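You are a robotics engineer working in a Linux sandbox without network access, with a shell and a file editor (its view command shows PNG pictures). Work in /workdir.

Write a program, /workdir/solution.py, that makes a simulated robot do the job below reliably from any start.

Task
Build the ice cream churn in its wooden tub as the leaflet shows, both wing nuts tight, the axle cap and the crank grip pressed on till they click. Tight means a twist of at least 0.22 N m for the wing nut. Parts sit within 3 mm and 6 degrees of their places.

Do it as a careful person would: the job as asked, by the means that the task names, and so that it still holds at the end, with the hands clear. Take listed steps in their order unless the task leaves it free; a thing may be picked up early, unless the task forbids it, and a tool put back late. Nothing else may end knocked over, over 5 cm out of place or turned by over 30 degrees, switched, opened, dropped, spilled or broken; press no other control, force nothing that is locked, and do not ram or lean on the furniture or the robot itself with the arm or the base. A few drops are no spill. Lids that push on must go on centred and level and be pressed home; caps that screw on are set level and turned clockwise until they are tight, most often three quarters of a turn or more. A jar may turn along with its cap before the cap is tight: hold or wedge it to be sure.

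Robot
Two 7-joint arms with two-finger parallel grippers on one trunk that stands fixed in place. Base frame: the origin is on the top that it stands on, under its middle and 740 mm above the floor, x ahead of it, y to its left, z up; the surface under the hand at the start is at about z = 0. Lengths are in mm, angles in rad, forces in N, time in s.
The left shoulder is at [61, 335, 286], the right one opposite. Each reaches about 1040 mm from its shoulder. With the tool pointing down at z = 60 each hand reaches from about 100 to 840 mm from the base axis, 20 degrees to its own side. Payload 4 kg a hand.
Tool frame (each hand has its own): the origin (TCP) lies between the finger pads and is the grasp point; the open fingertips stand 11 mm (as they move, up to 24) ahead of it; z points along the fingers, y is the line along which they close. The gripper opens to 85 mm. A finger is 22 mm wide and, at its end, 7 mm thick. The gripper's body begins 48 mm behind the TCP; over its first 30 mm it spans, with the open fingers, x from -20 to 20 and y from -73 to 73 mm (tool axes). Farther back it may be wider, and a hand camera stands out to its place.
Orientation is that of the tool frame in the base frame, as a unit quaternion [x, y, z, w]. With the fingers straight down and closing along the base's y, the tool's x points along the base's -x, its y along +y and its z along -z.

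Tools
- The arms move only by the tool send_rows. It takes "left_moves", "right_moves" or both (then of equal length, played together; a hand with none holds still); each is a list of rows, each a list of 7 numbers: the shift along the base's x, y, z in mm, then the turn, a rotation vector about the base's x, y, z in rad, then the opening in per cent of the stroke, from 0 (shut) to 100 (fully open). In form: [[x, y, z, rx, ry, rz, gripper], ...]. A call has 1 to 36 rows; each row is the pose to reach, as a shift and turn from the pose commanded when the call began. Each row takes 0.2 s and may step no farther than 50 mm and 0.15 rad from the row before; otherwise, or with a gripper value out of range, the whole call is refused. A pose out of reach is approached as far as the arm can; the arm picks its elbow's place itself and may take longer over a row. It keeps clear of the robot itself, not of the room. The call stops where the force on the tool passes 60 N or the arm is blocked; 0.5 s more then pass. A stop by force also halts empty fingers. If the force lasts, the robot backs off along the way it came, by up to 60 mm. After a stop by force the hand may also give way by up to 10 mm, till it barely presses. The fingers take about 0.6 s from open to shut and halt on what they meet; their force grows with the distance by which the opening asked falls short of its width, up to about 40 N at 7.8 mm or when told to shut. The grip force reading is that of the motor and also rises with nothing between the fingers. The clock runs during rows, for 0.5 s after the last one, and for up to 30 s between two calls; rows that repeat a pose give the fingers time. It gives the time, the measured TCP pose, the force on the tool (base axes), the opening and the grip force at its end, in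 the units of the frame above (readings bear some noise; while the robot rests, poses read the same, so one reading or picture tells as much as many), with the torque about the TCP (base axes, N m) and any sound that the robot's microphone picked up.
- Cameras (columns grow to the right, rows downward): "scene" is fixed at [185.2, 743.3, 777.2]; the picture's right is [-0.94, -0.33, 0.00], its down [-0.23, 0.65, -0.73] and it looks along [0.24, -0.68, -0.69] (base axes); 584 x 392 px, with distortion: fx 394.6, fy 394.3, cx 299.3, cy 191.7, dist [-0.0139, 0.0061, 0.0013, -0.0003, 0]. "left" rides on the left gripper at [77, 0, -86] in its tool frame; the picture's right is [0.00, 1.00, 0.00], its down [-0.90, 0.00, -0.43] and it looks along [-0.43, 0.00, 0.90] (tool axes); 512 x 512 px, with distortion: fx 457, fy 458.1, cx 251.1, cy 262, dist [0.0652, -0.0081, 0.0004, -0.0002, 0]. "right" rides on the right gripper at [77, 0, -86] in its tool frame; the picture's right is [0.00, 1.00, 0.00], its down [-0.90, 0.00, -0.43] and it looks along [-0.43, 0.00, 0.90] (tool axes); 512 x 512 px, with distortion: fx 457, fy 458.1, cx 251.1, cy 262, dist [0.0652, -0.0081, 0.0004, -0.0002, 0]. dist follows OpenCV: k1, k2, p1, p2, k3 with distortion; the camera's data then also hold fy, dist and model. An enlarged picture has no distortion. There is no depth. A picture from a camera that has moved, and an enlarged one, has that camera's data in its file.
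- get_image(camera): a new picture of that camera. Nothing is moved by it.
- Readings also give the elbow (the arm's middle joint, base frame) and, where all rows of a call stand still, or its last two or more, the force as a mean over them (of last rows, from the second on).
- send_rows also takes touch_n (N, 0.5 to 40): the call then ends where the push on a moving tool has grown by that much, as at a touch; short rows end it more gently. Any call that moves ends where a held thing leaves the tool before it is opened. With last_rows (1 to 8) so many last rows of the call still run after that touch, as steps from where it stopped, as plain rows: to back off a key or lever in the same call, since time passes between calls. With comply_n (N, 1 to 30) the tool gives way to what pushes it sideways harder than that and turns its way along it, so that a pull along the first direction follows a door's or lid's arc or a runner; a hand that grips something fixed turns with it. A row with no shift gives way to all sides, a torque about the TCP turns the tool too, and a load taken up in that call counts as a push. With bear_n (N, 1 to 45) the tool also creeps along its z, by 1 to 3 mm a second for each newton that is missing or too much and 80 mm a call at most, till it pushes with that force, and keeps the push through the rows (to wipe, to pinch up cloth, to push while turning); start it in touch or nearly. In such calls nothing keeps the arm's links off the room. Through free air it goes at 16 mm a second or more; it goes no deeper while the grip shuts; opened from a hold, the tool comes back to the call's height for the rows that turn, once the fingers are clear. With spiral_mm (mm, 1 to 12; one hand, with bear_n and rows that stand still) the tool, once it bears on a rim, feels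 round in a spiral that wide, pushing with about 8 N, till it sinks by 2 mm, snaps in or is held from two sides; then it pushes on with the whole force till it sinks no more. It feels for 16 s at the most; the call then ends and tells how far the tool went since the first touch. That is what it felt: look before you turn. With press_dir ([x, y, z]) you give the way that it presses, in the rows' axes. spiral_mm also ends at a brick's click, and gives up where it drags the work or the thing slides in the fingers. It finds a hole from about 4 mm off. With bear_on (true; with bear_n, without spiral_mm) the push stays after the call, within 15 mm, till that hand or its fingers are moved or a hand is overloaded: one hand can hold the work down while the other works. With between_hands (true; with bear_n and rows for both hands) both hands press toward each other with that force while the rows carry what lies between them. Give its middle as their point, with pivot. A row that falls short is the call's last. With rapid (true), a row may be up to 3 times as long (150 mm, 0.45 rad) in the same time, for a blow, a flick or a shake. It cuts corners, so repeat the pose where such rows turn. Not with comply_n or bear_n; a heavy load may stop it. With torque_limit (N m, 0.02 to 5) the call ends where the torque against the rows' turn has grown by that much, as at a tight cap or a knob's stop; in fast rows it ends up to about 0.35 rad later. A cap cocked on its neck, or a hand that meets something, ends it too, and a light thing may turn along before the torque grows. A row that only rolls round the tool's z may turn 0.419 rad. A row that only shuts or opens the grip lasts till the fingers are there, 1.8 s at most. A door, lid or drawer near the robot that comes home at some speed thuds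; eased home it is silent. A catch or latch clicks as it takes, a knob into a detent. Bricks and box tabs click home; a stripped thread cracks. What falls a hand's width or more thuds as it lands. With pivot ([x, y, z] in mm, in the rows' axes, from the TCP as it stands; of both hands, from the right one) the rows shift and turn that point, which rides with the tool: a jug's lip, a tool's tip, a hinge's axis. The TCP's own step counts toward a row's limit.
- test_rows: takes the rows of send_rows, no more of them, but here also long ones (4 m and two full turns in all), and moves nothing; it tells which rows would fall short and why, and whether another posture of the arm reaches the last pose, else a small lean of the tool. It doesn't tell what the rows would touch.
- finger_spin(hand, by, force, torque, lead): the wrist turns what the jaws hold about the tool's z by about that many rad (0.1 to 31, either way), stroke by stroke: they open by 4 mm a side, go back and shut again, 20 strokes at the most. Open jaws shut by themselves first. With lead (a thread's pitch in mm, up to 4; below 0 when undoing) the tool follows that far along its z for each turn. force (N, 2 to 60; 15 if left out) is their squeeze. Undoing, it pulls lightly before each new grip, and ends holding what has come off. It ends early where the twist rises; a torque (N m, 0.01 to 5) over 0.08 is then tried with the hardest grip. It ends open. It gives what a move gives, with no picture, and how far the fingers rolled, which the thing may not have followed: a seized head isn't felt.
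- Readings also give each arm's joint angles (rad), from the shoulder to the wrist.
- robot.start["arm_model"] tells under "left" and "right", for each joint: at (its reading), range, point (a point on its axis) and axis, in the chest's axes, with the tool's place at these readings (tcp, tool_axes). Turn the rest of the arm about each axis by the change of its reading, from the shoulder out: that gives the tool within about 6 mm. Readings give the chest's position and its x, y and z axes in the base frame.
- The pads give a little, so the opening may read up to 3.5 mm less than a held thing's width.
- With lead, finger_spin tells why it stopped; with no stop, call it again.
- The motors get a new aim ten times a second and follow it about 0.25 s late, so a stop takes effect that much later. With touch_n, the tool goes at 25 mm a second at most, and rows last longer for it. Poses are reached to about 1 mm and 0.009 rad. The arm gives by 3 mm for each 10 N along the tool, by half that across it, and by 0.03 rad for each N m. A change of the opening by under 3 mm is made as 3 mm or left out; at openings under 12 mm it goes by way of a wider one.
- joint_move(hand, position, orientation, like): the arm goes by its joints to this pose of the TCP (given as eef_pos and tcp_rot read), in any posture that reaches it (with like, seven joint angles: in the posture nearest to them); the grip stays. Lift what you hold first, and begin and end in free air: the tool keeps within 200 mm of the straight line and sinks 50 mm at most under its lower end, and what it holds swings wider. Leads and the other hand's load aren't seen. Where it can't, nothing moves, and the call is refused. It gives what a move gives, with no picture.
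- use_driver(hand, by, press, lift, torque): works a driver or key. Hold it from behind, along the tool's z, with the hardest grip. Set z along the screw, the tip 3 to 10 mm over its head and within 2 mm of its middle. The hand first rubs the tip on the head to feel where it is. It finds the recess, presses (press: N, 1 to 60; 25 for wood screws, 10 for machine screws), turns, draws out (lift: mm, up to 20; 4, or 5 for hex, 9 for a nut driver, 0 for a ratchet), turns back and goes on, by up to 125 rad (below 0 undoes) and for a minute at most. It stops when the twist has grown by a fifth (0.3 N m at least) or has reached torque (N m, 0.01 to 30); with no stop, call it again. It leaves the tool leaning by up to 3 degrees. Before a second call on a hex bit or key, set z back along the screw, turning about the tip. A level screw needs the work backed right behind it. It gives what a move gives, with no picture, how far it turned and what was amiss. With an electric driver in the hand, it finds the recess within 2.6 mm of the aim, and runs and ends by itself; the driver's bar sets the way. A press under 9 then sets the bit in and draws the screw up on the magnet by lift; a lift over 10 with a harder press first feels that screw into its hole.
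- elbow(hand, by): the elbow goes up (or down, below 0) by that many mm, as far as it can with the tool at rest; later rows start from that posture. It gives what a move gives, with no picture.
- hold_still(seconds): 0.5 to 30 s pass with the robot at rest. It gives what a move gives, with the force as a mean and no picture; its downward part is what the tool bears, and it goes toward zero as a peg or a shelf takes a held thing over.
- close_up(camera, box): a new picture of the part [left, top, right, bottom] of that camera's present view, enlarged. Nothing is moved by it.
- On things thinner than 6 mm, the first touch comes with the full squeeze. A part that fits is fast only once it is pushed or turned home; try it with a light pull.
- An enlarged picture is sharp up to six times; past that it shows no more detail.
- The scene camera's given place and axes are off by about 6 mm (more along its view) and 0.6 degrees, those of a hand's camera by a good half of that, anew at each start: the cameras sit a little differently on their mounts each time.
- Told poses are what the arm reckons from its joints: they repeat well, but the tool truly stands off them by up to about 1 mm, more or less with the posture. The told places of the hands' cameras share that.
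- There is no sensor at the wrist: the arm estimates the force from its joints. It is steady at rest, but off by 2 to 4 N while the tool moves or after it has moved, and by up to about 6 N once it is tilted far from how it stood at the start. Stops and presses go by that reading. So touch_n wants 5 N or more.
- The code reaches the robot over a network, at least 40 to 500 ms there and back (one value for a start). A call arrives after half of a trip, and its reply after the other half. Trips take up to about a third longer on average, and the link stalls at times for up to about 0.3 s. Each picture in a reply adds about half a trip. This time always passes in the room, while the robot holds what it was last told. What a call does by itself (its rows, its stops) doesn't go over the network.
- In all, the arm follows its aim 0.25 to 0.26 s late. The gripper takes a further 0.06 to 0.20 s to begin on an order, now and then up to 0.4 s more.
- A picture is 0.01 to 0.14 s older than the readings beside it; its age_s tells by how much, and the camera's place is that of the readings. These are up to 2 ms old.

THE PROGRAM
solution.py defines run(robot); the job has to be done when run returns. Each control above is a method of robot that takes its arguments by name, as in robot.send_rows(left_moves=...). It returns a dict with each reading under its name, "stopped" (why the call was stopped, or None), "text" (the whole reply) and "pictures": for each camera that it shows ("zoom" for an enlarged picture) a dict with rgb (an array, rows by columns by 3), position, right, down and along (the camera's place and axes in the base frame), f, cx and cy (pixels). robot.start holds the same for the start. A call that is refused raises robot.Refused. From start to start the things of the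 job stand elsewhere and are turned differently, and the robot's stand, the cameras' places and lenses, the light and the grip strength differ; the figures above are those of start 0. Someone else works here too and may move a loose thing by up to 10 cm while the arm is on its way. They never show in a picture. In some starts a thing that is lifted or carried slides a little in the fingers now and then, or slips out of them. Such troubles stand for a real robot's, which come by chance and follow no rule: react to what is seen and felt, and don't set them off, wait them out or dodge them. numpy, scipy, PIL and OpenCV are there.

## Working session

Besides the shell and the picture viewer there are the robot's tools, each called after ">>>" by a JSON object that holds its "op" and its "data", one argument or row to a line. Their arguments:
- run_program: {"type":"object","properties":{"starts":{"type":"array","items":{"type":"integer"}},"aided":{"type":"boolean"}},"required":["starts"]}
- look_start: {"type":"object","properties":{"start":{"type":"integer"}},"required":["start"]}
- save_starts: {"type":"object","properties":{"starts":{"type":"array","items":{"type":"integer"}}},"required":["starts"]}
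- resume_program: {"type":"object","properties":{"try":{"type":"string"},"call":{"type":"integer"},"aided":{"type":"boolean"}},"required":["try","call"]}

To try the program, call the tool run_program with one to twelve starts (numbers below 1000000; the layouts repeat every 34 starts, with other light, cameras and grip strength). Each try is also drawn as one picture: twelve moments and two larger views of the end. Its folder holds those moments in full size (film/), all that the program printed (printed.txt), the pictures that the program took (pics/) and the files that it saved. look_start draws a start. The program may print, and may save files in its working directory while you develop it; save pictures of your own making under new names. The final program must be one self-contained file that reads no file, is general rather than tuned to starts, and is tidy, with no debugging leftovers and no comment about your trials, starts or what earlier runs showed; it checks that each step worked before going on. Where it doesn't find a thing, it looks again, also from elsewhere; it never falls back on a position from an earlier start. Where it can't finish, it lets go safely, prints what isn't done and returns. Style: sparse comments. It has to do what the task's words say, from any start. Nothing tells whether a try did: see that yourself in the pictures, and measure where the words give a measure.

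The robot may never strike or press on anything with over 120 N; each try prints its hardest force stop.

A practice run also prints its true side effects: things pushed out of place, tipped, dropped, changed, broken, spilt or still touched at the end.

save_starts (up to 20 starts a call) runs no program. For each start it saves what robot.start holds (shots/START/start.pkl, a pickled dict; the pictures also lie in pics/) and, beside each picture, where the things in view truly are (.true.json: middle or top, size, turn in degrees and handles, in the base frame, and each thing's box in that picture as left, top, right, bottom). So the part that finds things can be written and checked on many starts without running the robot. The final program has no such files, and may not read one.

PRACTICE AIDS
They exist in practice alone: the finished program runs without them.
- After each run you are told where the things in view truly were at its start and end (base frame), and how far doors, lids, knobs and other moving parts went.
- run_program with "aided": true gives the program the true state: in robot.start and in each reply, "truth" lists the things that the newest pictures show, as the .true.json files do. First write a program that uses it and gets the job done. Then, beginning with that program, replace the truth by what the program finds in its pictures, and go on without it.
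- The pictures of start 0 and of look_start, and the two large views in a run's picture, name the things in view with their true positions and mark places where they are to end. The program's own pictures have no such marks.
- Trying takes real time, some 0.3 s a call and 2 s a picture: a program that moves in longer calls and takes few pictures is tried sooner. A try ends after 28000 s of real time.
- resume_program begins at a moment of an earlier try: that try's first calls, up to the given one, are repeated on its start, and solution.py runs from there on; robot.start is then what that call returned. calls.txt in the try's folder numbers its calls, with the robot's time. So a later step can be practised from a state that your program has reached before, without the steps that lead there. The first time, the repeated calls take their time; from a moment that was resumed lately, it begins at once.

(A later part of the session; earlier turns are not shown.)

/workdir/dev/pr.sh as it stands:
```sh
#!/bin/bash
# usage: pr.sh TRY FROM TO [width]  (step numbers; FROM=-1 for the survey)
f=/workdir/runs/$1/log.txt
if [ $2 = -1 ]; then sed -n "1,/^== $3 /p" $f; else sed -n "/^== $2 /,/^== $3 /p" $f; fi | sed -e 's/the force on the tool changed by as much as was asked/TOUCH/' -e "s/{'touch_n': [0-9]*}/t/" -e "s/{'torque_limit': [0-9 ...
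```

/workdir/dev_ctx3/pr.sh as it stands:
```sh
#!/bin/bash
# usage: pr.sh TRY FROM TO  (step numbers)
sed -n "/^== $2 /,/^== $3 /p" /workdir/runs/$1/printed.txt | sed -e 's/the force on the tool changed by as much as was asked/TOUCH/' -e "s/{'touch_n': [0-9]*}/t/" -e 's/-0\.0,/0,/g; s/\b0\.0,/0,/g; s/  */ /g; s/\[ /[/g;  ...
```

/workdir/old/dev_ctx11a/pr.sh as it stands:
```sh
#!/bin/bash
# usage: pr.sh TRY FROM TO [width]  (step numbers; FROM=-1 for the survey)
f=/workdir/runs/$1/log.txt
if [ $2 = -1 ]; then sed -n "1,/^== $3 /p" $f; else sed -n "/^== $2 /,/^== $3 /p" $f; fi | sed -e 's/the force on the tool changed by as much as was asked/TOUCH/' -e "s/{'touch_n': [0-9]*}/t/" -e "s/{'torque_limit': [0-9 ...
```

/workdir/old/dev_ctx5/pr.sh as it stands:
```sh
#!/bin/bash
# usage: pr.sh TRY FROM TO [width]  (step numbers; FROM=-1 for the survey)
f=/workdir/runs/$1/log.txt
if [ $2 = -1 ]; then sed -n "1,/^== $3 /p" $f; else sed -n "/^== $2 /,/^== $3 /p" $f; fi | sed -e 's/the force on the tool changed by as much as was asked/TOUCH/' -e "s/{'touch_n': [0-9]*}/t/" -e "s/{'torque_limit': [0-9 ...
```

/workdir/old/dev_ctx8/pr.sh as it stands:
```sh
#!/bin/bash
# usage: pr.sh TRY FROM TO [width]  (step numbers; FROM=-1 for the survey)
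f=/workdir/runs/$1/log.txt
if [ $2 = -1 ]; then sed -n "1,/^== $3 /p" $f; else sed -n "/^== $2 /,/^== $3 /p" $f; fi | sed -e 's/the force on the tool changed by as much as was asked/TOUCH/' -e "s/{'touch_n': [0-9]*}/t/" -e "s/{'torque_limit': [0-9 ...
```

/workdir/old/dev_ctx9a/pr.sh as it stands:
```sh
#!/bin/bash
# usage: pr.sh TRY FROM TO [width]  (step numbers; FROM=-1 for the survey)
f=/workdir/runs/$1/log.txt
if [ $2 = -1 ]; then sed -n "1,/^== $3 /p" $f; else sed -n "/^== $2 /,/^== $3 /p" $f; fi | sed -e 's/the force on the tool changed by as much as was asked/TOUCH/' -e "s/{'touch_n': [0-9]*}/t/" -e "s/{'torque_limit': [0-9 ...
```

```bash
cd /workdir; bash dev/pr.sh 039_start8 2 3 190 | grep -v "look_from" | head -48
```

```text
== 2 cream can
 plan cream can right cost=0.1 w=4 tilt=0/0 from [580 -179 0 0 0 135.] to [550 5 12 0 0 165.] cpu=94
442 #215 approach r [0,0,0,0.0] tcp=[515.8 57.9 397.2] F=[-1.3,-0.1,0.2] w=20.4 
 [72] locate_approach creamcan d=[0.7 -0.9 0 0 0 0] sc=0.50>0.68/253 at [580.5 -179.8 0 0 0 135] true-est=[-0.5 -0.2 0] yaw=14.0 tilt=0
 rel=1.17
446 #218 approach r [32.6,31.1,-68.0,0.0] tcp=[548.9 -148.1 170.3] F=[-1.1,-1.4,-1.0] w=20.4 
 [73] approach creamcan d=[-0.1 0.1 0.7 0 0 0] sc=0.59>0.58/258 at [580.4 -179.6 0.7 0 0 135] true-est=[-0.4 -0.4 -0.7] yaw=14.0 tilt=0
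449 #220 approach r [0,0.1,-41.8,-0.0] t tcp=[549.2 -147.7 128.4] F=[-0.2,-1.2,0.7] w=20.4 
451 #221 pick r [0,0,0,0.0] tcp=[549.3 -147.8 128.7] F=[0.1,-1.3,1.0] w=3.6 
453 #222 lift_clear r [0.2,0.2,30.0,-0.0] t part=[580.2 -180.1 30] F=[-1.2,-1.5,-3.1] w=3.6 
 [74] measure_hold creamcan d=[0 -0.6 1.7 0.2 -0.3 0.3] sc=0.33>0.45/203 at [578.6 -179.6 28 0.9 0 134.7] true-est=[0.6 -0.1 2] yaw=14.0 tilt=0
458 #224 swing r J part=[579.4 -179.8 189.8] F=[-0.7,-1.4,0.1] w=0.0 the held thing left the tool thud
!! TROUBLE Lost the cream can left the fingers ['go','swing','call','call']
459 #225 back_off r [0,0,0,0.0] tcp=[548.9 -147.5 319.8] F=[-0.7,-1.4,0.1] w=8.0 
461 #226 back_off r [-0.1,0.2,23.8,0.0] tcp=[548.9 -147.6 343.5] F=[-1.4,-1.9,0.3] w=8.0 
463 #227 lift_clear r [0,-0.1,29.8,0.0] t tcp=[548.7 -148 373.4] F=[-0.2,-1.0,-0.5] w=8.0 
 scan right [550 -192 269.] 1
 scanned 0.6 s; missing ['cream can']
 scan right [588 -209 269.] 1
 scanned 0.6 s; missing ['cream can']
 [75] marked [[692.0,-141.0,84.0]]
 [76] identify/search_churn cream can ok=False seed=[692 -141 84.] rank=5.2 rel=0.59 at [699.7 -242.1 45.9 -47.7 76.4 7] lean=90 true-est=[2.8 -1.9 0.1] yaw=128.0 tilt=90 4s
 scan right [710 -151 447.] 1
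 [77] confirm creamcan d=[7.6 4.8 0 0 0 4.3] sc=0.33>0.40/280 at [789.6 -299.3 45.9 -95.2 39.1 85.8] true-est=[0.3 40.3 0.1] yaw=128.0 tilt=90
 rel=0.33 of 1 lean=90
 scanned 1.0 s; missing ['cream can']
 scan right [629 72 445.] 1
 scanned 0.5 s; missing ['cream can']
 scan right [288 116 449.] 1
 [78] confirm creamcan d=[-2.5 -3.4 0 0 0 0.6] sc=0.21>0.32/113 at [11.9 13.2 45.9 24.3 89.4 -41.3] true-est=[694.3 -176.6 0.1] yaw=128.0 tilt=90
 rel=0.00 of 1 lean=90
 scanned 0.9 s; missing ['cream can']
 scan right [314 -129 454.] 1
 scanned 0.5 s; missing ['cream can']
 scan right [555 195 339.] 1
 scanned 0.6 s; missing ['cream can']
 scan right [822 -24 343.] 1
 scanned 0.5 s; missing ['cream can']
 scan right [537 -242 339.] 1
 scanned 0.6 s; missing ['cream can']
 scan right [168 -20 339.] 1
 [79] confirm creamcan d=[-6.3 -79.3 -82.1 65.5 -76.6 79.2] sc=0.13>0.35/214 at [18.4 -160.2 45.9 -75.8 59.6 62.7] true-est=[738.2 -109.7 0.1] yaw=128.0 tilt=90
 rel=0.00 of 2 lean=90
 scanned 0.9 s; missing ['cream can']
 scan right [847 -248 344.] 1
 [80] confirm creamcan d=[1 -0.8 0 0 0 0.4] sc=0.38>0.38/247 at [1218.6 -387.1 45.9 -74.2 60.9 60.9] true-est=[-464.6 117.1 0.1] yaw=128.0 tilt=90
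 rel=0.40 of 1 lean=90
 scanned 1.1 s; missing ['cream can']
```

```bash
cd /workdir; bash dev/pr.sh 039_start12 8 9 180 | grep -E "plan|TROUBLE|identify|measure_hold|left the" | head -50; bash dev/pr.sh 039_start17 14 20 180 | grep -B7 -A2 TROUBLE
```

```text
 plan bush right cost=5.0 w=25 tilt=0/0 from [349 305 0 0 0 150.] to [245 98 160 0 0 120.] cpu=160
 [142] measure_hold bush d=[0.1 0.1 0.5 0 -0.2 0] sc=0.42>0.72/138 at [349.8 305.2 30.6 0 0.1 149.4] true-est=[-0.8 0.8 -0.6] yaw=129.0 tilt=0
1026 #567 swing r J part=[347.2 298.1 105.4] F=[1.0,-2.6,0.7] w=0.0 the held thing left the tool 
!! TROUBLE Lost the bush left the fingers ['swing','swing','call','call']
 [144] identify/examine bush ok=True seed=[391 310 7.] rank=22.7 rel=1.09 at [390.5 310.7 18 178.3 -24.6 0] lean=180 true-est=[-0.5 0.3 0] yaw=81.0 tilt=180 4s
 plan bush right cost=10.1 w=25 tilt=37/64 from [391 311 18 1 180 -0.] to [367 -103 12 -71 -41 50.] cpu=167
 [147] measure_hold bush d=[-0.1 0.3 -0.5 0.1 0.4 -0.3] sc=0.30>0.56/173 at [389.9 311.5 48.5 1.1 179.5 -0.6] true-est=[-0.9 1.5 -0.5] yaw=77.0 tilt=179
 [148] measure_hold bush d=[0 0.1 0.1 0.1 0.2 -0.4] sc=0.58>0.61/173 at [367.7 -102.5 41.9 -70.5 -41.5 49.8] true-est=[0 0.2 -0.7] yaw=-160.0 tilt=79
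 [153] identify/examine bush ok=False seed=[346 -64 52.] rank=6.8 rel=0.38 at [376.2 -78.2 14.8 55.2 -97.7 -87.3] lean=97 true-est=[-11.6 -21.5 -1.8] yaw=-120.0 tilt=90 4s
 [154] identify/examine bush ok=False seed=[378 -48 20.] rank=5.1 rel=0.26 at [380.3 -74.6 12.5 48.8 -94.4 -94.4] lean=90 true-est=[-16 -25.6 -0.5] yaw=-120.0 tilt=90 4s
 [158] identify/examine bush ok=True seed=[354 -93 12.] rank=16.7 rel=0.86 at [364.6 -99.8 12.5 -111 60.2 126.3] lean=90 true-est=[0.3 0.4 -0.5] yaw=-120.0 tilt=90 4s
 plan bush left cost=13.7 w=25 tilt=23/64 from [365 -100 12 69 -85 -102.] to [359 -96 1 10 -3 -30.] cpu=194
1225 #663 lift_clear l [-0.1,0.3,110.3,-0.0] t part=[364.3 -100.1 27] F=[-2.4,-0.9,0.4] w=0.0 the held thing left the tool 
!! TROUBLE Lost the bush left the fingers ['glide','rows','call','call']
 [162] identify/examine bush ok=True seed=[364 -106 11.] rank=18.0 rel=0.99 at [368.3 -115.4 5.7 -56.1 57.6 115.9] lean=65 true-est=[-0.3 -0.2 0.5] yaw=156.0 tilt=65 4s
 plan bush left cost=7.4 w=25 tilt=31/34 from [368 -115 6 -65 -8 25.] to [358 -98 0 0 0 -45.] cpu=200
 [165] measure_hold bush d=[-0.1 0 -0.9 0 0 -0.2] sc=-0.01>0.67/170 at [367.8 -115.7 37.2 -65.3 -7.7 25.4] true-est=[0.2 0.1 -1] yaw=156.0 tilt=65
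1277 #689 swing l J part=[382.1 -127 81.7] F=[-3.2,1.5,1.6] w=0.0 the held thing left the tool 
!! TROUBLE Lost the bush left the fingers ['go','swing','call','call']
 [167] identify/examine bush ok=True seed=[348 -84 7.] rank=21.1 rel=1.00 at [347.9 -83.7 18 -168.3 -64 0] lean=180 4s
 plan bush left cost=8.8 w=25 tilt=37/64 from [348 -84 18 -95 -153 0.] to [363 -88 12 -26 -98 120.] cpu=209
 [170] measure_hold bush d=[0 0.1 -0.1 0 0.1 0.5] sc=0.55>0.58/204 at [347.4 -83.7 48.7 -95 -152.6 -0.1] true-est=[0.6 -0.3 -0.7] yaw=-69.0 tilt=180
!! TROUBLE Trouble there is no place for the bush ['build','advance','put_down']
 [171] measure_hold bush d=[0.3 0.1 -0.7 0 -0.5 0.1] sc=0.57>0.61/204 at [357 -97.9 48.6 95.2 152.7 0.8] true-est=[0.9 0.8 -0.6] yaw=-69.0 tilt=180
 plan bush left cost=8.9 w=25 tilt=37/64 from [358 -98 18 -95 -153 -0.] to [363 -88 12 -26 -98 120.] cpu=213
 [174] measure_hold bush d=[0 0.5 -1.3 0.3 -0.7 -0.8] sc=0.19>0.60/168 at [357.8 -96.2 49.8 94.3 152.7 -0.3] true-est=[1.1 1.2 -0.8] yaw=-77.0 tilt=179
!! TROUBLE Trouble there is no place for the bush ['build','advance','put_down']
 [175] measure_hold bush d=[0 0 -0.1 0 -0.1 0] sc=0.61>0.61/168 at [356.9 -97.3 48 94.2 152.5 0] true-est=[2 1.3 -1] yaw=-77.0 tilt=179
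 plan bush left cost=9.0 w=25 tilt=37/64 from [358 -98 18 172 -51 0.] to [363 -88 12 77 -21 -25.] cpu=216
 [178] measure_hold bush d=[0.1 0 0.1 0 -0.1 0.3] sc=0.57>0.59/204 at [358.8 -96.5 48.1 172.2 -52 0.4] true-est=[0.2 -0.4 -0.1] yaw=-77.0 tilt=180
!! TROUBLE Trouble there is no place for the bush ['build','advance','put_down']
 [179] measure_hold bush d=[0 0 0 0 0 0.1] sc=0.59>0.59/204 at [356.9 -97.6 48.2 172.2 -52.1 0.4] true-est=[0.1 0.6 -0.2] yaw=-77.0 tilt=180
 plan bush left cost=8.9 w=25 tilt=37/64 from [358 -98 18 52 172 -0.] to [363 -88 12 -26 -98 120.] cpu=219
 [182] measure_hold bush d=[0.1 0.1 0.3 0 -0.2 0.2] sc=0.49>0.59/204 at [358 -97.1 47.7 52.6 171.9 0] true-est=[0 0.1 0.3] yaw=-77.0 tilt=180
!! TROUBLE Trouble there is no place for the bush ['build','advance','put_down']
 [183] measure_hold bush d=[0 0 -0.1 0 0 0] sc=0.59>0.59/204 at [356.9 -97.3 47.5 52.7 171.9 0.1] true-est=[0.1 0.3 -0.5] yaw=-77.0 tilt=180
 plan bush left cost=9.0 w=25 tilt=37/64 from [358 -98 18 172 -53 0.] to [363 -88 12 77 -21 -25.] cpu=223
 [186] measure_hold bush d=[0 0 -0.1 0 0.1 0.1] sc=0.58>0.60/204 at [358.9 -98.9 48.9 171.9 -52.7 0.4] true-est=[0 0.9 -0.9] yaw=-77.0 tilt=180
!! TROUBLE Trouble there is no place for the bush ['build','advance','put_down']
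 [187] measure_hold bush d=[0 0 -0.1 0 -0.1 0] sc=0.61>0.62/204 at [357.2 -97.2 48.1 171.9 -52.7 0.4] true-est=[-0.2 0.2 -1.1] yaw=-77.0 tilt=180
 plan bush left cost=8.8 w=25 tilt=37/64 from [358 -98 18 -53 -172 0.] to [363 -88 12 -26 -98 120.] cpu=226
 [190] measure_hold bush d=[0 0 -0.1 0 0 0.3] sc=0.57>0.59/204 at [357.5 -97.8 49 52.8 171.8 -0.9] true-est=[0.5 0.9 0] yaw=-76.0 tilt=180
 [191] measure_hold bush d=[0 0 0 0 0 0.2] sc=0.55>0.56/204 at [362.6 -87.2 41.6 -26.4 -98.2 119.7] true-est=[-0.2 -1.2 -0.3] yaw=-20.0 tilt=79
 [194] identify/examine bush ok=True seed=[364 -101 12.] rank=15.6 rel=0.88 at [363.6 -92.5 10.8 89.8 50.4 -88.3] lean=89 true-est=[-0.3 0.4 1.1] yaw=-29.0 tilt=90 4s
 plan bush left cost=5.4 w=25 tilt=44/46 from [364 -92 11 87 -24 -20.] to [358 -98 0 0 0 -60.] cpu=235
 [197] measure_hold bush d=[-0.1 0.1 -0.8 0 -0.2 -0.1] sc=0.43>0.80/137 at [363.8 -93.5 41.6 86.6 -24.9 -20.4] true-est=[0.6 0.4 -0.7] yaw=-29.0 tilt=90
 [198] measure_hold bush d=[0 0.1 0 0 0.2 -0.2] sc=0.83>0.84/137 at [357 -97.1 29.7 0.1 0.3 -59.7] true-est=[0 -0.9 -0.7] yaw=-40.0 tilt=1
 [200] identify/examine bush ok=True seed=[357 -98 11.] rank=21.1 rel=1.13 at [357.3 -97.3 0 0 0 117.7] lean=0 true-est=[-0.3 0.3 0] yaw=-40.0 tilt=0 4s
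 plan bush left cost=4.0 w=25 tilt=0/0 from [357 -97 0 0 0 -122.] to [245 98 160 0 0 -120.] cpu=242
 [203] measure_hold bush d=[0 0 0.6 -0.1 -0.3 0] sc=0.54>0.80/176 at [357.3 -98 30.7 0.4 0.4 -123] true-est=[-0.3 0 -0.7] yaw=-39.0 tilt=0
 [208] measure crank d=[0.4 -0.3 0.7 -0.1 0.2 -0.1] sc=0.75>0.89/92 at [625.4 -64.3 191.9 0 0.4 93.3] true-est=[0 1.3 -0.8] yaw=94.0 tilt=2
1536 #868 crank_stroke r [4.4,8.5,-27.7,-0.0] t tcp=[619.9 -6.1 241.8] F=[-0.7,-2.8,-0.3] w=43.1 
1538 #869 crank_stroke r [0,0,0,0.0] tcp=[619.8 -7 241.6] F=[-0.8,-2.3,-0.5] w=30.0 
1541 #870 crank_stroke r [49.9,-20.7,0,0.0] t tcp=[669.8 -27.8 241.7] F=[-1.2,-0.6,-0.9] w=30.0 
1542 #871 back_off r [0,0,0,0.0] tcp=[670 -27.7 242.1] F=[-1.7,-0.6,-0.5] w=38.1 
1543 #872 back_off r [-3.1,-7.3,22.8,-0.0] tcp=[666.6 -34.8 264.3] F=[-0.3,-1.6,-1.8] w=38.1 
 [209] measure crank d=[0.3 1 0 -0.1 0.1 -1.5] sc=0.30>0.31/154 at [625.8 -63.3 191.9 -0.1 0.1 45.4] true-est=[0.3 -0.9 -0.8] yaw=45.0 tilt=2
!! TROUBLE Trouble the crank is not where it should be ['crank_forward','crank_stroke','measure_crank']
1545 #874 back_off r [0,0,0,0.0] tcp=[666.6 -34.8 264.4] F=[-0.2,-1.6,-1.7] w=45.9 
1547 #875 back_off r [-3.3,-7.2,22.6,-0.0] tcp=[662.9 -42.1 286.9] F=[-1.7,-2.1,-1.1] w=45.9 
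```

```bash
cd /workdir; cat dev/m.py; bash dev/pr.sh 039_start8 2 3 190 | grep -E "confirm|identify" | sed -n 5,30p | cut -c1-170; python3 - <<'EOF'
import cv2,numpy as np
a=cv2.imread('runs/039_start8/fm076.jpg'); print(a.shape)
cv2.imwrite('/tmp/m.png',a)
EOF
```

```text
import sys,glob,cv2; sys.path.insert(0,'dev')
from u import mont
t=sys.argv[1]; n=int(sys.argv[2]); size=int(sys.argv[3]); ims=[]
for a in sys.argv[4:]:
    f=(glob.glob(f'runs/{t}/dbg{int(a[1:]):03d}_*.jpg') if a[0]=='d' else glob.glob(f'runs/{t}/pics/{int(a):03d}_*.png'))[0]
    im=cv2.resize(cv2.imread(f),(size,size),interpolation=cv2.INTER_AREA); cv2.putText(im,a,(3,14),0,0.5,(255,255,0),1); ims.append(im[...,::-1])
mont(ims,n,'/tmp/m.png')
 [80] confirm creamcan d=[1 -0.8 0 0 0 0.4] sc=0.38>0.38/247 at [1218.6 -387.1 45.9 -74.2 60.9 60.9] true-est=[-464.6 117.1 0.1] yaw=128.0 tilt=90
 [81] confirm creamcan d=[-0.7 -0.6 0 0 0 0] sc=0.49>0.50/276 at [182.7 -457.4 45.9 -105.7 23.7 99] true-est=[622.8 213.3 0.1] yaw=128.0 tilt=90
 [82] confirm creamcan d=[-4.5 21.7 0 0 0 -16.2] sc=0.15>0.24/119 at [179.4 -434.2 45.9 -11.7 89.3 -5.9] true-est=[510.8 224 0.1] yaw=128.0 tilt=90
 [83] confirm creamcan d=[12.1 -0.8 0 0 0 10] sc=0.15>0.25/114 at [410.6 -171.1 45.9 -89.5 46 78.8] true-est=[369.7 -93.2 0.1] yaw=128.0 tilt=90
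 [84] confirm creamcan d=[2.7 -2 0 0 0 0.4] sc=0.25>0.27/84 at [698.7 -235.5 45.9 -46.7 78.6 30.5] true-est=[14.3 -19.7 0.1] yaw=128.0 tilt=90
 [85] confirm creamcan d=[2.5 2.1 0 0 0 2.1] sc=0.34>0.35/305 at [799.3 -306.4 45.9 -96.2 37.7 87] true-est=[-7.7 48.6 0.1] yaw=128.0 tilt=90
 [86] confirm creamcan d=[3.5 -5.2 0 0 0 -3.3] sc=0.30>0.33/160 at [778.8 -126.7 45.9 108.8 44.3 -115.3] true-est=[28.8 -44.3 0.1] yaw=128.0 tilt=90
 [87] confirm creamcan d=[-43.3 49.6 0 0 0 75] sc=0.19>0.20/216 at [505.5 -85.4 45.9 75.5 71.1 -87.9] true-est=[264.7 -58.7 0.1] yaw=128.0 tilt=90
 [88] confirm creamcan d=[-3 8.9 0 0 0 -7.4] sc=0.28>0.41/107 at [169.6 -368.1 45.9 -11 89.4 -6.6] true-est=[520.5 158.9 0.1] yaw=128.0 tilt=90
 [89] confirm creamcan d=[-0.8 3.4 0 0 0 -1.3] sc=0.29>0.30/197 at [45.8 -141.6 45.9 -20.1 87.7 2.6] true-est=[646.2 -80.5 0.1] yaw=128.0 tilt=90
 [90] confirm creamcan d=[2.2 -2.8 0 0 0 -5.8] sc=0.18>0.25/155 at [597.7 -231.6 45.9 -122.6 -16 123.3] true-est=[220.2 29.6 0.1] yaw=128.0 tilt=90
 [92] identify/search_churn cream can ok=True seed=[692 -141 84.] rank=8.7 rel=1.00 at [704.1 -244.9 45.9 -53.4 72.5 4.1] lean=90 true-est=[0.2 -1.3 0.1] yaw=128.0 tilt=9
 [93] confirm creamcan d=[-39.8 -28.5 -82.1 23.3 -89.6 40.4] sc=0.14>0.22/148 at [780 -211.9 45.9 -39.6 81.7 22.9] true-est=[-23.7 20.3 0.1] yaw=132.0 tilt=90
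 [94] confirm creamcan d=[-1.4 -0.5 0 0 0 0.5] sc=0.20>0.24/99 at [710.3 -2.3 45.9 68.5 75 -81.8] true-est=[101.4 -84 0.1] yaw=132.0 tilt=90
 [95] confirm creamcan d=[-0.8 -2.4 0 0 0 0.1] sc=0.29>0.30/124 at [841.3 -368 45.9 -112.8 10.2 108.6] true-est=[23.2 194.5 0.1] yaw=132.0 tilt=90
 [97] identify/search_churn cream can ok=False seed=[708 -133 92.] rank=2.6 rel=0.30 at [749.2 -191 56.1 -57.7 72 5] lean=92 true-est=[8.2 -1.7 -7.6] yaw=132.0 tilt=90 4s
 [98] confirm creamcan d=[-1.7 -2.9 0 0 0 -1.5] sc=0.38>0.38/280 at [853.1 -238.4 45.9 -97.9 35.5 89.1] true-est=[-7.9 38.5 0.1] yaw=132.0 tilt=90
 [99] confirm creamcan d=[0.7 -2.9 0 0 0 -3.3] sc=0.13>0.20/141 at [745.5 -64.5 45.9 101.1 51.9 -109.3] true-est=[106.3 -41.8 0.1] yaw=132.0 tilt=90
 [100] confirm creamcan d=[0.1 0.4 0 0 0 -0.1] sc=0.31>0.31/166 at [353.7 -76 45.9 64.6 77 -78.4] true-est=[452.7 -10 0.1] yaw=132.0 tilt=90
 [101] confirm creamcan d=[-3.8 -5.7 0 0 0 1.5] sc=0.25>0.30/102 at [11.1 11 45.9 23.8 89.5 -40.8] true-est=[745.7 -118.9 0.1] yaw=132.0 tilt=90
 [102] confirm creamcan d=[48.4 -66.5 -82.1 96.7 -55.8 105.7] sc=0.18>0.41/201 at [885.3 -219.1 45.9 -99.2 33.7 90.7] true-est=[-38.1 21 0.1] yaw=132.0 tilt=90
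 [103] confirm creamcan d=[1.7 -2.6 0 0 0 0.1] sc=0.31>0.34/143 at [717.9 -144.5 45.9 -36.8 82.8 20] true-est=[35.8 -43.8 0.1] yaw=132.0 tilt=90
 [104] confirm creamcan d=[0.1 0.2 0 0 0 0.5] sc=0.29>0.34/185 at [13.7 -102.3 45.9 -74.6 60.6 61.3] true-est=[791.9 -111.7 0.1] yaw=132.0 tilt=90
 [105] confirm creamcan d=[4.5 -0.2 0 0 0 3.3] sc=0.28>0.40/249 at [1219.7 -386.6 45.9 -74.3 60.9 61] true-est=[-414.6 172.6 0.1] yaw=132.0 tilt=90
 [106] confirm creamcan d=[-1.1 1.1 0 0 0 1.1] sc=0.24>0.27/116 at [871.9 -126.2 45.9 100.3 52.6 -108.7] true-est=[-20.9 20.7 0.1] yaw=132.0 tilt=90
 [107] confirm creamcan d=[-3.8 1.3 0 0 0 1] sc=0.10>0.19/285 at [4.6 252.1 45.9 -22.9 87.1 5.5] true-est=[739.6 -422.1 0.1] yaw=132.0 tilt=90
(1024, 1536, 3)
```

View /tmp/m.png

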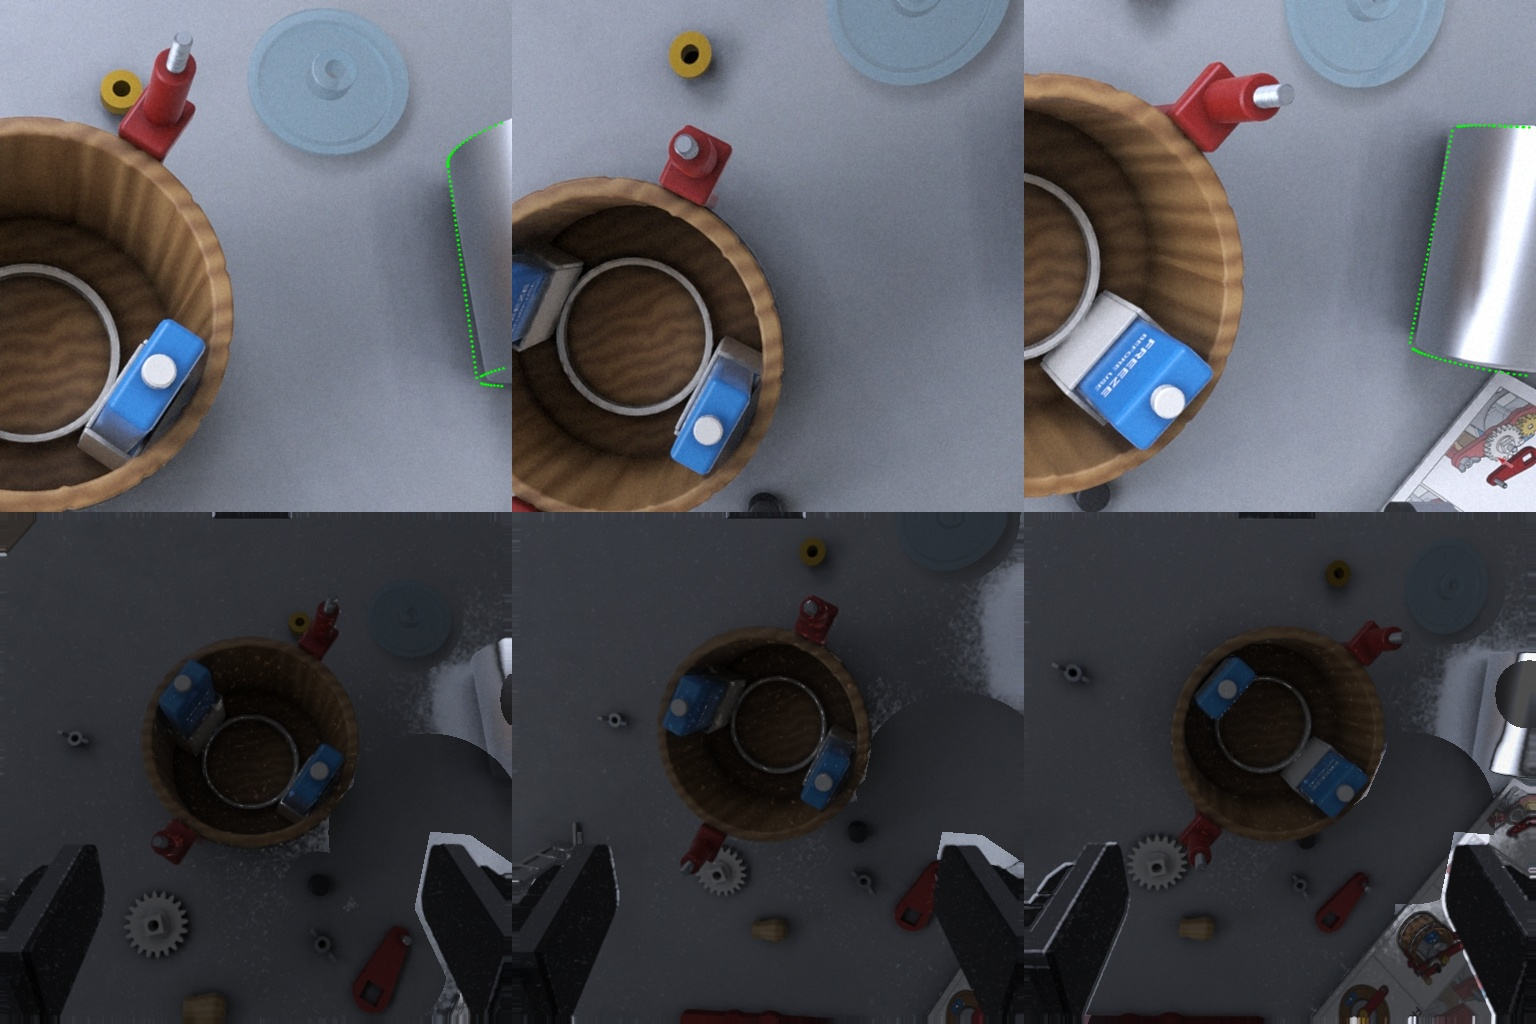

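```bash
cd /workdir; wc -l dev/p[0-9]*.py; cat dev/p8_scout.py
```

```text
   154 dev/p1_base.py
   171 dev/p2_shape.py
   224 dev/p3_parts.py
   404 dev/p4_view.py
    55 dev/p5_arm.py
   309 dev/p6_rig.py
   228 dev/p7_plan.py
   242 dev/p8_scout.py
   597 dev/p9_job.py
  2384 total

# ---------------------------------------------------------------- finding things

FRONT = np.array([400.0, 0, 0])
NEAR_FIELDS = [(-250, 170), (-250, -140), (250, -140), (250, 170)]
FAR_FIELDS = [(0, -220), (-400, 0), (0, 220), (400, 0), (-420, 280), (-420, -280), (420, -280), (420, 280), (0, 0)]
BY_SIZE = (BRIDGE, CRANK, BLOCK, CAN, COVER, SMALL_GEAR, BUSH, GRIP, LARGE_GEAR, CAP, PADDLE, NUT)
Overview = collections.namedtuple("Overview", "hand tools views loose")


class Scout:
    """Finds the tub and the parts with the hands' cameras."""

    def __init__(self, rig):
        self.rig = rig
        self.tub, self.leaflet = Thing(TUB), Thing(LEAFLET)
        self.parts = [Thing(step.kind) for step in STEPS]
        self.tub.seat = np.eye(4)
        self.calibrated = set()
        self.memory = None
        rig.things = [self.tub, self.leaflet, *self.parts]

    def look_down(self, target, height, roll=0.0):
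        """Takes a camera to where it sees the target from above, and tells whether it could."""
        rig = self.rig
        hands = [rig.hand] if rig.held else [rig.hand, other(rig.hand)]
        options = sorted(itertools.product((0, 0.15, 0.35, 0.55, 0.75), hands), key=lambda o: o[0] + 0.3 * (o[1] != rig.hand))
        for back, hand in options:
            for aim in (FRONT, rig.arms[hand].root[:3, 3]):
                T = rig.vantage(hand, target + height * (Z + back * way(heading(aim - target))), target, roll)
                if rig.can_pass(hand, [T], 20):
                    rig.travel(hand, T)
                    return True
        return False

    def find_tub(self):
        rig = self.rig
        for aside in (0, -150, 150):
            rig.travel(rig.hand, rig.vantage(rig.hand, FRONT + (0, 20, 700), FRONT + aside * Y))
            view = rig.view(rig.hand)
            free = uncovered(view, [], rig.fixed[rig.hand])
            found = [locate(view, TUB, np.eye(4), view.on_plane(uv, TUB.blob[1]), 45) for uv in patches(view, TUB, free, 4)]
            score, T = max(found, key=lambda f: f[0], default=(0, None))
            if score > 0.7 * TUB.clarity:
                self.tub.T = T
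                return
        raise Trouble("the tub is not to be seen")

    def find_leaflet(self):
        """The leaflet stands behind the tub, before the wall; that tells the tub's back from its front."""
        rig = self.rig
        sides = sorted((self.tub.T, self.tub.T @ turn(Z * PI)), key=lambda T: -T[0, 1])
        for roll, T in itertools.product((0, 0.6), sides):
            look = rig.vantage(rig.hand, FRONT + (0, 20, 650), apply(T, (0, 390, 130)), roll)
            if rig.can_pass(rig.hand, [look], 20):
                rig.travel(rig.hand, look)
                rest = turn(Z * (yaw_of(T) - 0.35))
                score, found = search(rig.view(rig.hand), LEAFLET.shape, rest, 0.7, apply(T, (0, 385, 0)), 130)
                if score > 0.7 * LEAFLET.clarity:
                    self.tub.T, self.leaflet.T, rig.wall = T, found, T @ shift(y=500)
                    return
        raise Trouble("the leaflet is not to be seen")

    def move_churn(self, change):
        for thing in self.rig.things:
            if thing.seat is not None:
                thing.T = change @ thing.T

    @property
    def anchor(self):
        """What shows best where the churn is."""
        return next((part for part in self.parts if part.kind is BRIDGE and part.seat is not None), self.tub)

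    def track(self, view, least, turning=0.05):
        """Brings the churn's pose up to date if it shows clearly enough near where it was."""
        anchor = self.anchor
        others = self.rig.in_sight(anchor)
        T = refine([view], anchor.shape, anchor.T, (3, 3, 0, 0, 0, turning), 5.0, others)
        if seen := view.score(anchor.shape, T, others) > least * anchor.kind.clarity:
            self.move_churn(T @ inv(anchor.T))
        return seen

    def calibrate(self, hand):
        """Finds how the camera sits on its hand, from pictures of the tub."""
        rig, views, tools = self.rig, [], []
        if hand in self.calibrated:
            return
        centre = apply(self.tub.T, (0, 0, 80))
        outward = turn(Z * heading(centre - rig.arms[hand].root[:3, 3]))
        for roll in sorted((-1.8, 0, 1.8), key=lambda roll: roll * rig.joints(hand)[6]):
            poses = (pose(centre) @ outward @ turn(Y * (PI - lean)) @ turn(Z * (PI + roll)) @ shift(40, 0, -270)
                     for lean in (0, 0.15, 0.3, 0.5, 0.7, -0.2))
            T = next((T for T in poses if rig.can_pass(hand, [T], 20)), None)
            if T is not None:
                rig.travel(hand, T)
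                views.append(rig.view(hand))
                tools.append(rig.tool(hand))
        if len(views) < 2:
            raise Trouble("the tub can't be looked at")
        error, T = calibrate(views, tools, self.tub.T, rig.scenery(self.tub))
        rig.mount[hand] = rig.mount[hand] @ error
        self.move_churn(T @ inv(self.tub.T))
        self.calibrated.add(hand)

    def measure_tub(self):
        """Finds the churn again from above, after it may have moved."""
        rig, anchor = self.rig, self.anchor
        for roll in (0, 1.2, -1.2):
            if self.look_down(apply(self.tub.T, (0, 0, 100)), 360, roll):
                view, before = rig.view(rig.hand), anchor.T
                found = search(view, anchor.shape, turn(-Z) @ before, 2, anchor.middle, 110, rig.in_sight(*rig.things))[1]
                for guess in (before, found):
                    self.move_churn(guess @ inv(anchor.T))
                    if self.track(view, 0.7 - 0.15 * (guess is found)):
                        return
                self.move_churn(before @ inv(anchor.T))
        raise Trouble("the tub is not to be seen")

    def confirm(self, part, poses):
        """The score and pose of a part in an enlarged picture, the best of these guesses at one place."""
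        rig, kind = self.rig, part.kind
        points = np.concatenate([apply(T, kind.shape.sparse) for T in poses])
        view, others = rig.view(rig.hand, np.r_[points - 8, points + 8]), rig.scenery()
        found = [locate(view, kind, T, apply(T, kind.shape.middle), 5 + 3 * (len(poses) > 1), others, strict=True) for T in poses]
        score, T = max(((score + part.credit(T), T) for score, T in found), key=lambda f: f[0])
        return score * (rig.clearance(rig.hand, raised(apply(T, kind.shape.sparse), 0), floor=-200) > 0.5), T

    def scan(self, parts):
        """Looks for these parts in the present view; one that was lost may rest in any way."""
        rig = self.rig
        view = rig.view(rig.hand)
        for part in sorted(parts, key=lambda part: BY_SIZE.index(part.kind)):
            kind, others, places = part.kind, rig.scenery(), []
            rests = kind.rests if part.last_seen is not None or kind is GRIP else kind.rests[:1]
            heights = [min(kind.blob[1], 0.7 * apply(rest, kind.shape.sparse)[:, 2].max()) for rest in rests]
            radius = 4 + 0.15 * np.ptp(kind.shape.box, axis=0).max()
            for uv in patches(view, kind, uncovered(view, others, rig.fixed[rig.hand]), 8 if kind is NUT else 3):
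                found = [locate(view, kind, rest, view.on_plane(uv, z), radius, others) for rest, z in zip(rests, heights)]
                if found := [f for f in found if f[0] > 0.35 * kind.clarity]:
                    places.append((max(score for score, _ in found), [T for _, T in found]))
            places.sort(key=lambda place: -place[0])
            score, T = max((self.confirm(part, poses) for _, poses in places[:4]), key=lambda f: f[0], default=(0, None))
            if part.last_seen is not None and score > 0.5 * kind.clarity and self.examine(part, apply(T, kind.shape.middle)):
                return
            if score > 0.78 * kind.clarity:
                part.place(T)

    def sweep(self, parts, fields):
        """Scans these fields of the table till all the parts are found, and tells whether they are."""
        for target, height, roll in fields:
            if self.look_down(target, height, roll):
                self.scan([part for part in parts if part.T is None])
            if all(part.T is not None for part in parts):
                return True
        return False

    def find(self, parts):
        fields = [(apply(self.tub.T, (*at, 0)), 560, 0) for at in NEAR_FIELDS]
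        fields += [(apply(self.tub.T, (*at, 0)), 450, 0.8) for at in FAR_FIELDS + NEAR_FIELDS]
        if not self.sweep(parts, fields):
            raise NotFound("not found: " + ", ".join(part.name for part in parts if part.T is None))

    def outlooks(self, centre, distance, size=0):
        """A hand, and three tool poses from which it sees a thing of this size from different sides."""
        rig, points, choices = self.rig, np.maximum(centre + size * directions(24), (-np.inf, -np.inf, 1)), []
        for hand in (rig.hand, other(rig.hand)):
            inward, options, chosen = heading(rig.arms[hand].root[:3, 3] - centre), [], []
            for lean, side in itertools.product((0.28, 0.55, 0.85), np.arange(12) * PI / 6):
                sight = unit(Z + lean * way(inward + side))
                T = rig.vantage(hand, centre + distance * sight, centre + 0.08 * distance * way(inward))
                if rig.can_pass(hand, [T], 20):
                    seen = rig.camera_at(hand, T).sees(points, rig.scenery()).mean() if size else 1
                    options.append((seen - 0.15 * lean, sight, T))
            while options and len(chosen) < 3:
                apart = [min([0.45] + [angle_between(sight, known) for _, known, _ in chosen]) for _, sight, _ in options]
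                k = np.argmax(np.add(apart, [option[0] for option in options]))
                chosen.append((options[k][0] + apart[k], *options.pop(k)[1:]))
            choices.append((sum(c[0] for c in chosen) + 0.4 * (hand == rig.hand), hand, [c[2] for c in chosen]))
        _, hand, tools = max(choices, key=lambda choice: choice[0])
        if not tools:
            raise Trouble("there is no room to look from")
        return hand, tools

    def look_from(self, hand, tool, around=None):
        self.rig.travel(hand, tool)
        if self.rig.opening[hand] < STROKE:
            self.rig.set_fingers(hand, STROKE)
        return self.rig.view(hand, around)

    def overview(self):
        """Pictures of the churn as it is, against which a part will show that falls on it."""
        hand, tools = self.outlooks(apply(self.tub.T, (0, 0, 110)), 400)
        loose = [(*part.middle, part.shape.extent + 25) for part in self.parts if part.seat is None and part.T is not None]
        return Overview(hand, tools, [self.look_from(hand, T) for T in tools], np.reshape(loose, (-1, 4)))

    def identify(self, part, views, centre, guesses):
        """Takes the pose that fits these pictures best, if it fits well, and tells whether it does."""
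        kind, others = part.kind, self.rig.scenery()
        fits = fit_anyhow(views, kind, centre, guesses, others)
        _, score, T = max(fits, key=lambda fit: fit[0] * (1 + part.credit(fit[2]) / kind.clarity))
        if score + part.credit(T) > 0.65 * kind.clarity:
            part.place(T)
        return part.T is not None

    def examine(self, part, centre):
        """Looks from three sides for a part that may lie or lean in any way near a point on the table."""
        kind, extent, others = part.kind, part.shape.extent, self.rig.scenery()
        hand, tools = self.outlooks(centre, 240 + extent, extent / 2)
        views = [self.look_from(hand, T, centre + (1.2 * extent + 20) * directions(30)) for T in tools]
        guesses = [locate(view, kind, rest, centre, 12 + extent / 3, others)[1] for view in views[:2] for rest in kind.rests]
        return self.identify(part, views, centre, guesses)

    def search_churn(self, part, guesses):
        """Looks for a part on, in or beside the churn, where it differs from the pictures that were kept of it."""
        (hand, tools, earlier, loose), extent = self.memory, part.shape.extent
        views = [self.look_from(hand, T) for T in tools]
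        masks = [np.maximum(uncovered(view, [], loose), 1 - uncovered(view, [(TUB.shape, self.tub.T)], loose[:0]))
                 * view.changes(old) for view, old in zip(views, earlier)]
        for centre in marked_places(views, masks, self.tub.T[:3, 3], 170, extent, self.rig.scenery()):
            if centre[2] < 80 and norm((centre - self.tub.T[:3, 3])[:2]) > 90:
                self.examine(part, centre)
            else:
                close = [self.look_from(hand, T, centre + (1.1 * extent + 12) * directions(30)) for T in tools]
                for near, view, mask in zip(close, views, masks):
                    near.heed(view.as_seen_by(near, mask, centre[2]))
                self.identify(part, close, centre, guesses)
            if part.T is not None:
                return True
        return False

    def find_again(self, part, guesses):
        """Looks for a part round the place where it was lost, on the churn, and then over the whole table."""
        near = apply(part.last_seen, part.shape.middle) * (1, 1, 0)
        searches = [lambda: self.sweep([part], [(near, 380, 0), (near, 380, 1.5)]), lambda: self.search_churn(part, guesses)]
        if not any(search() for search in searches[::1 if norm(near - self.tub.T[:3, 3]) > 150 else -1]):
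            self.find([part])

    def survey(self):
        self.find_tub()
        self.find_leaflet()
        self.calibrate(self.rig.hand)
        self.find(self.parts)
```

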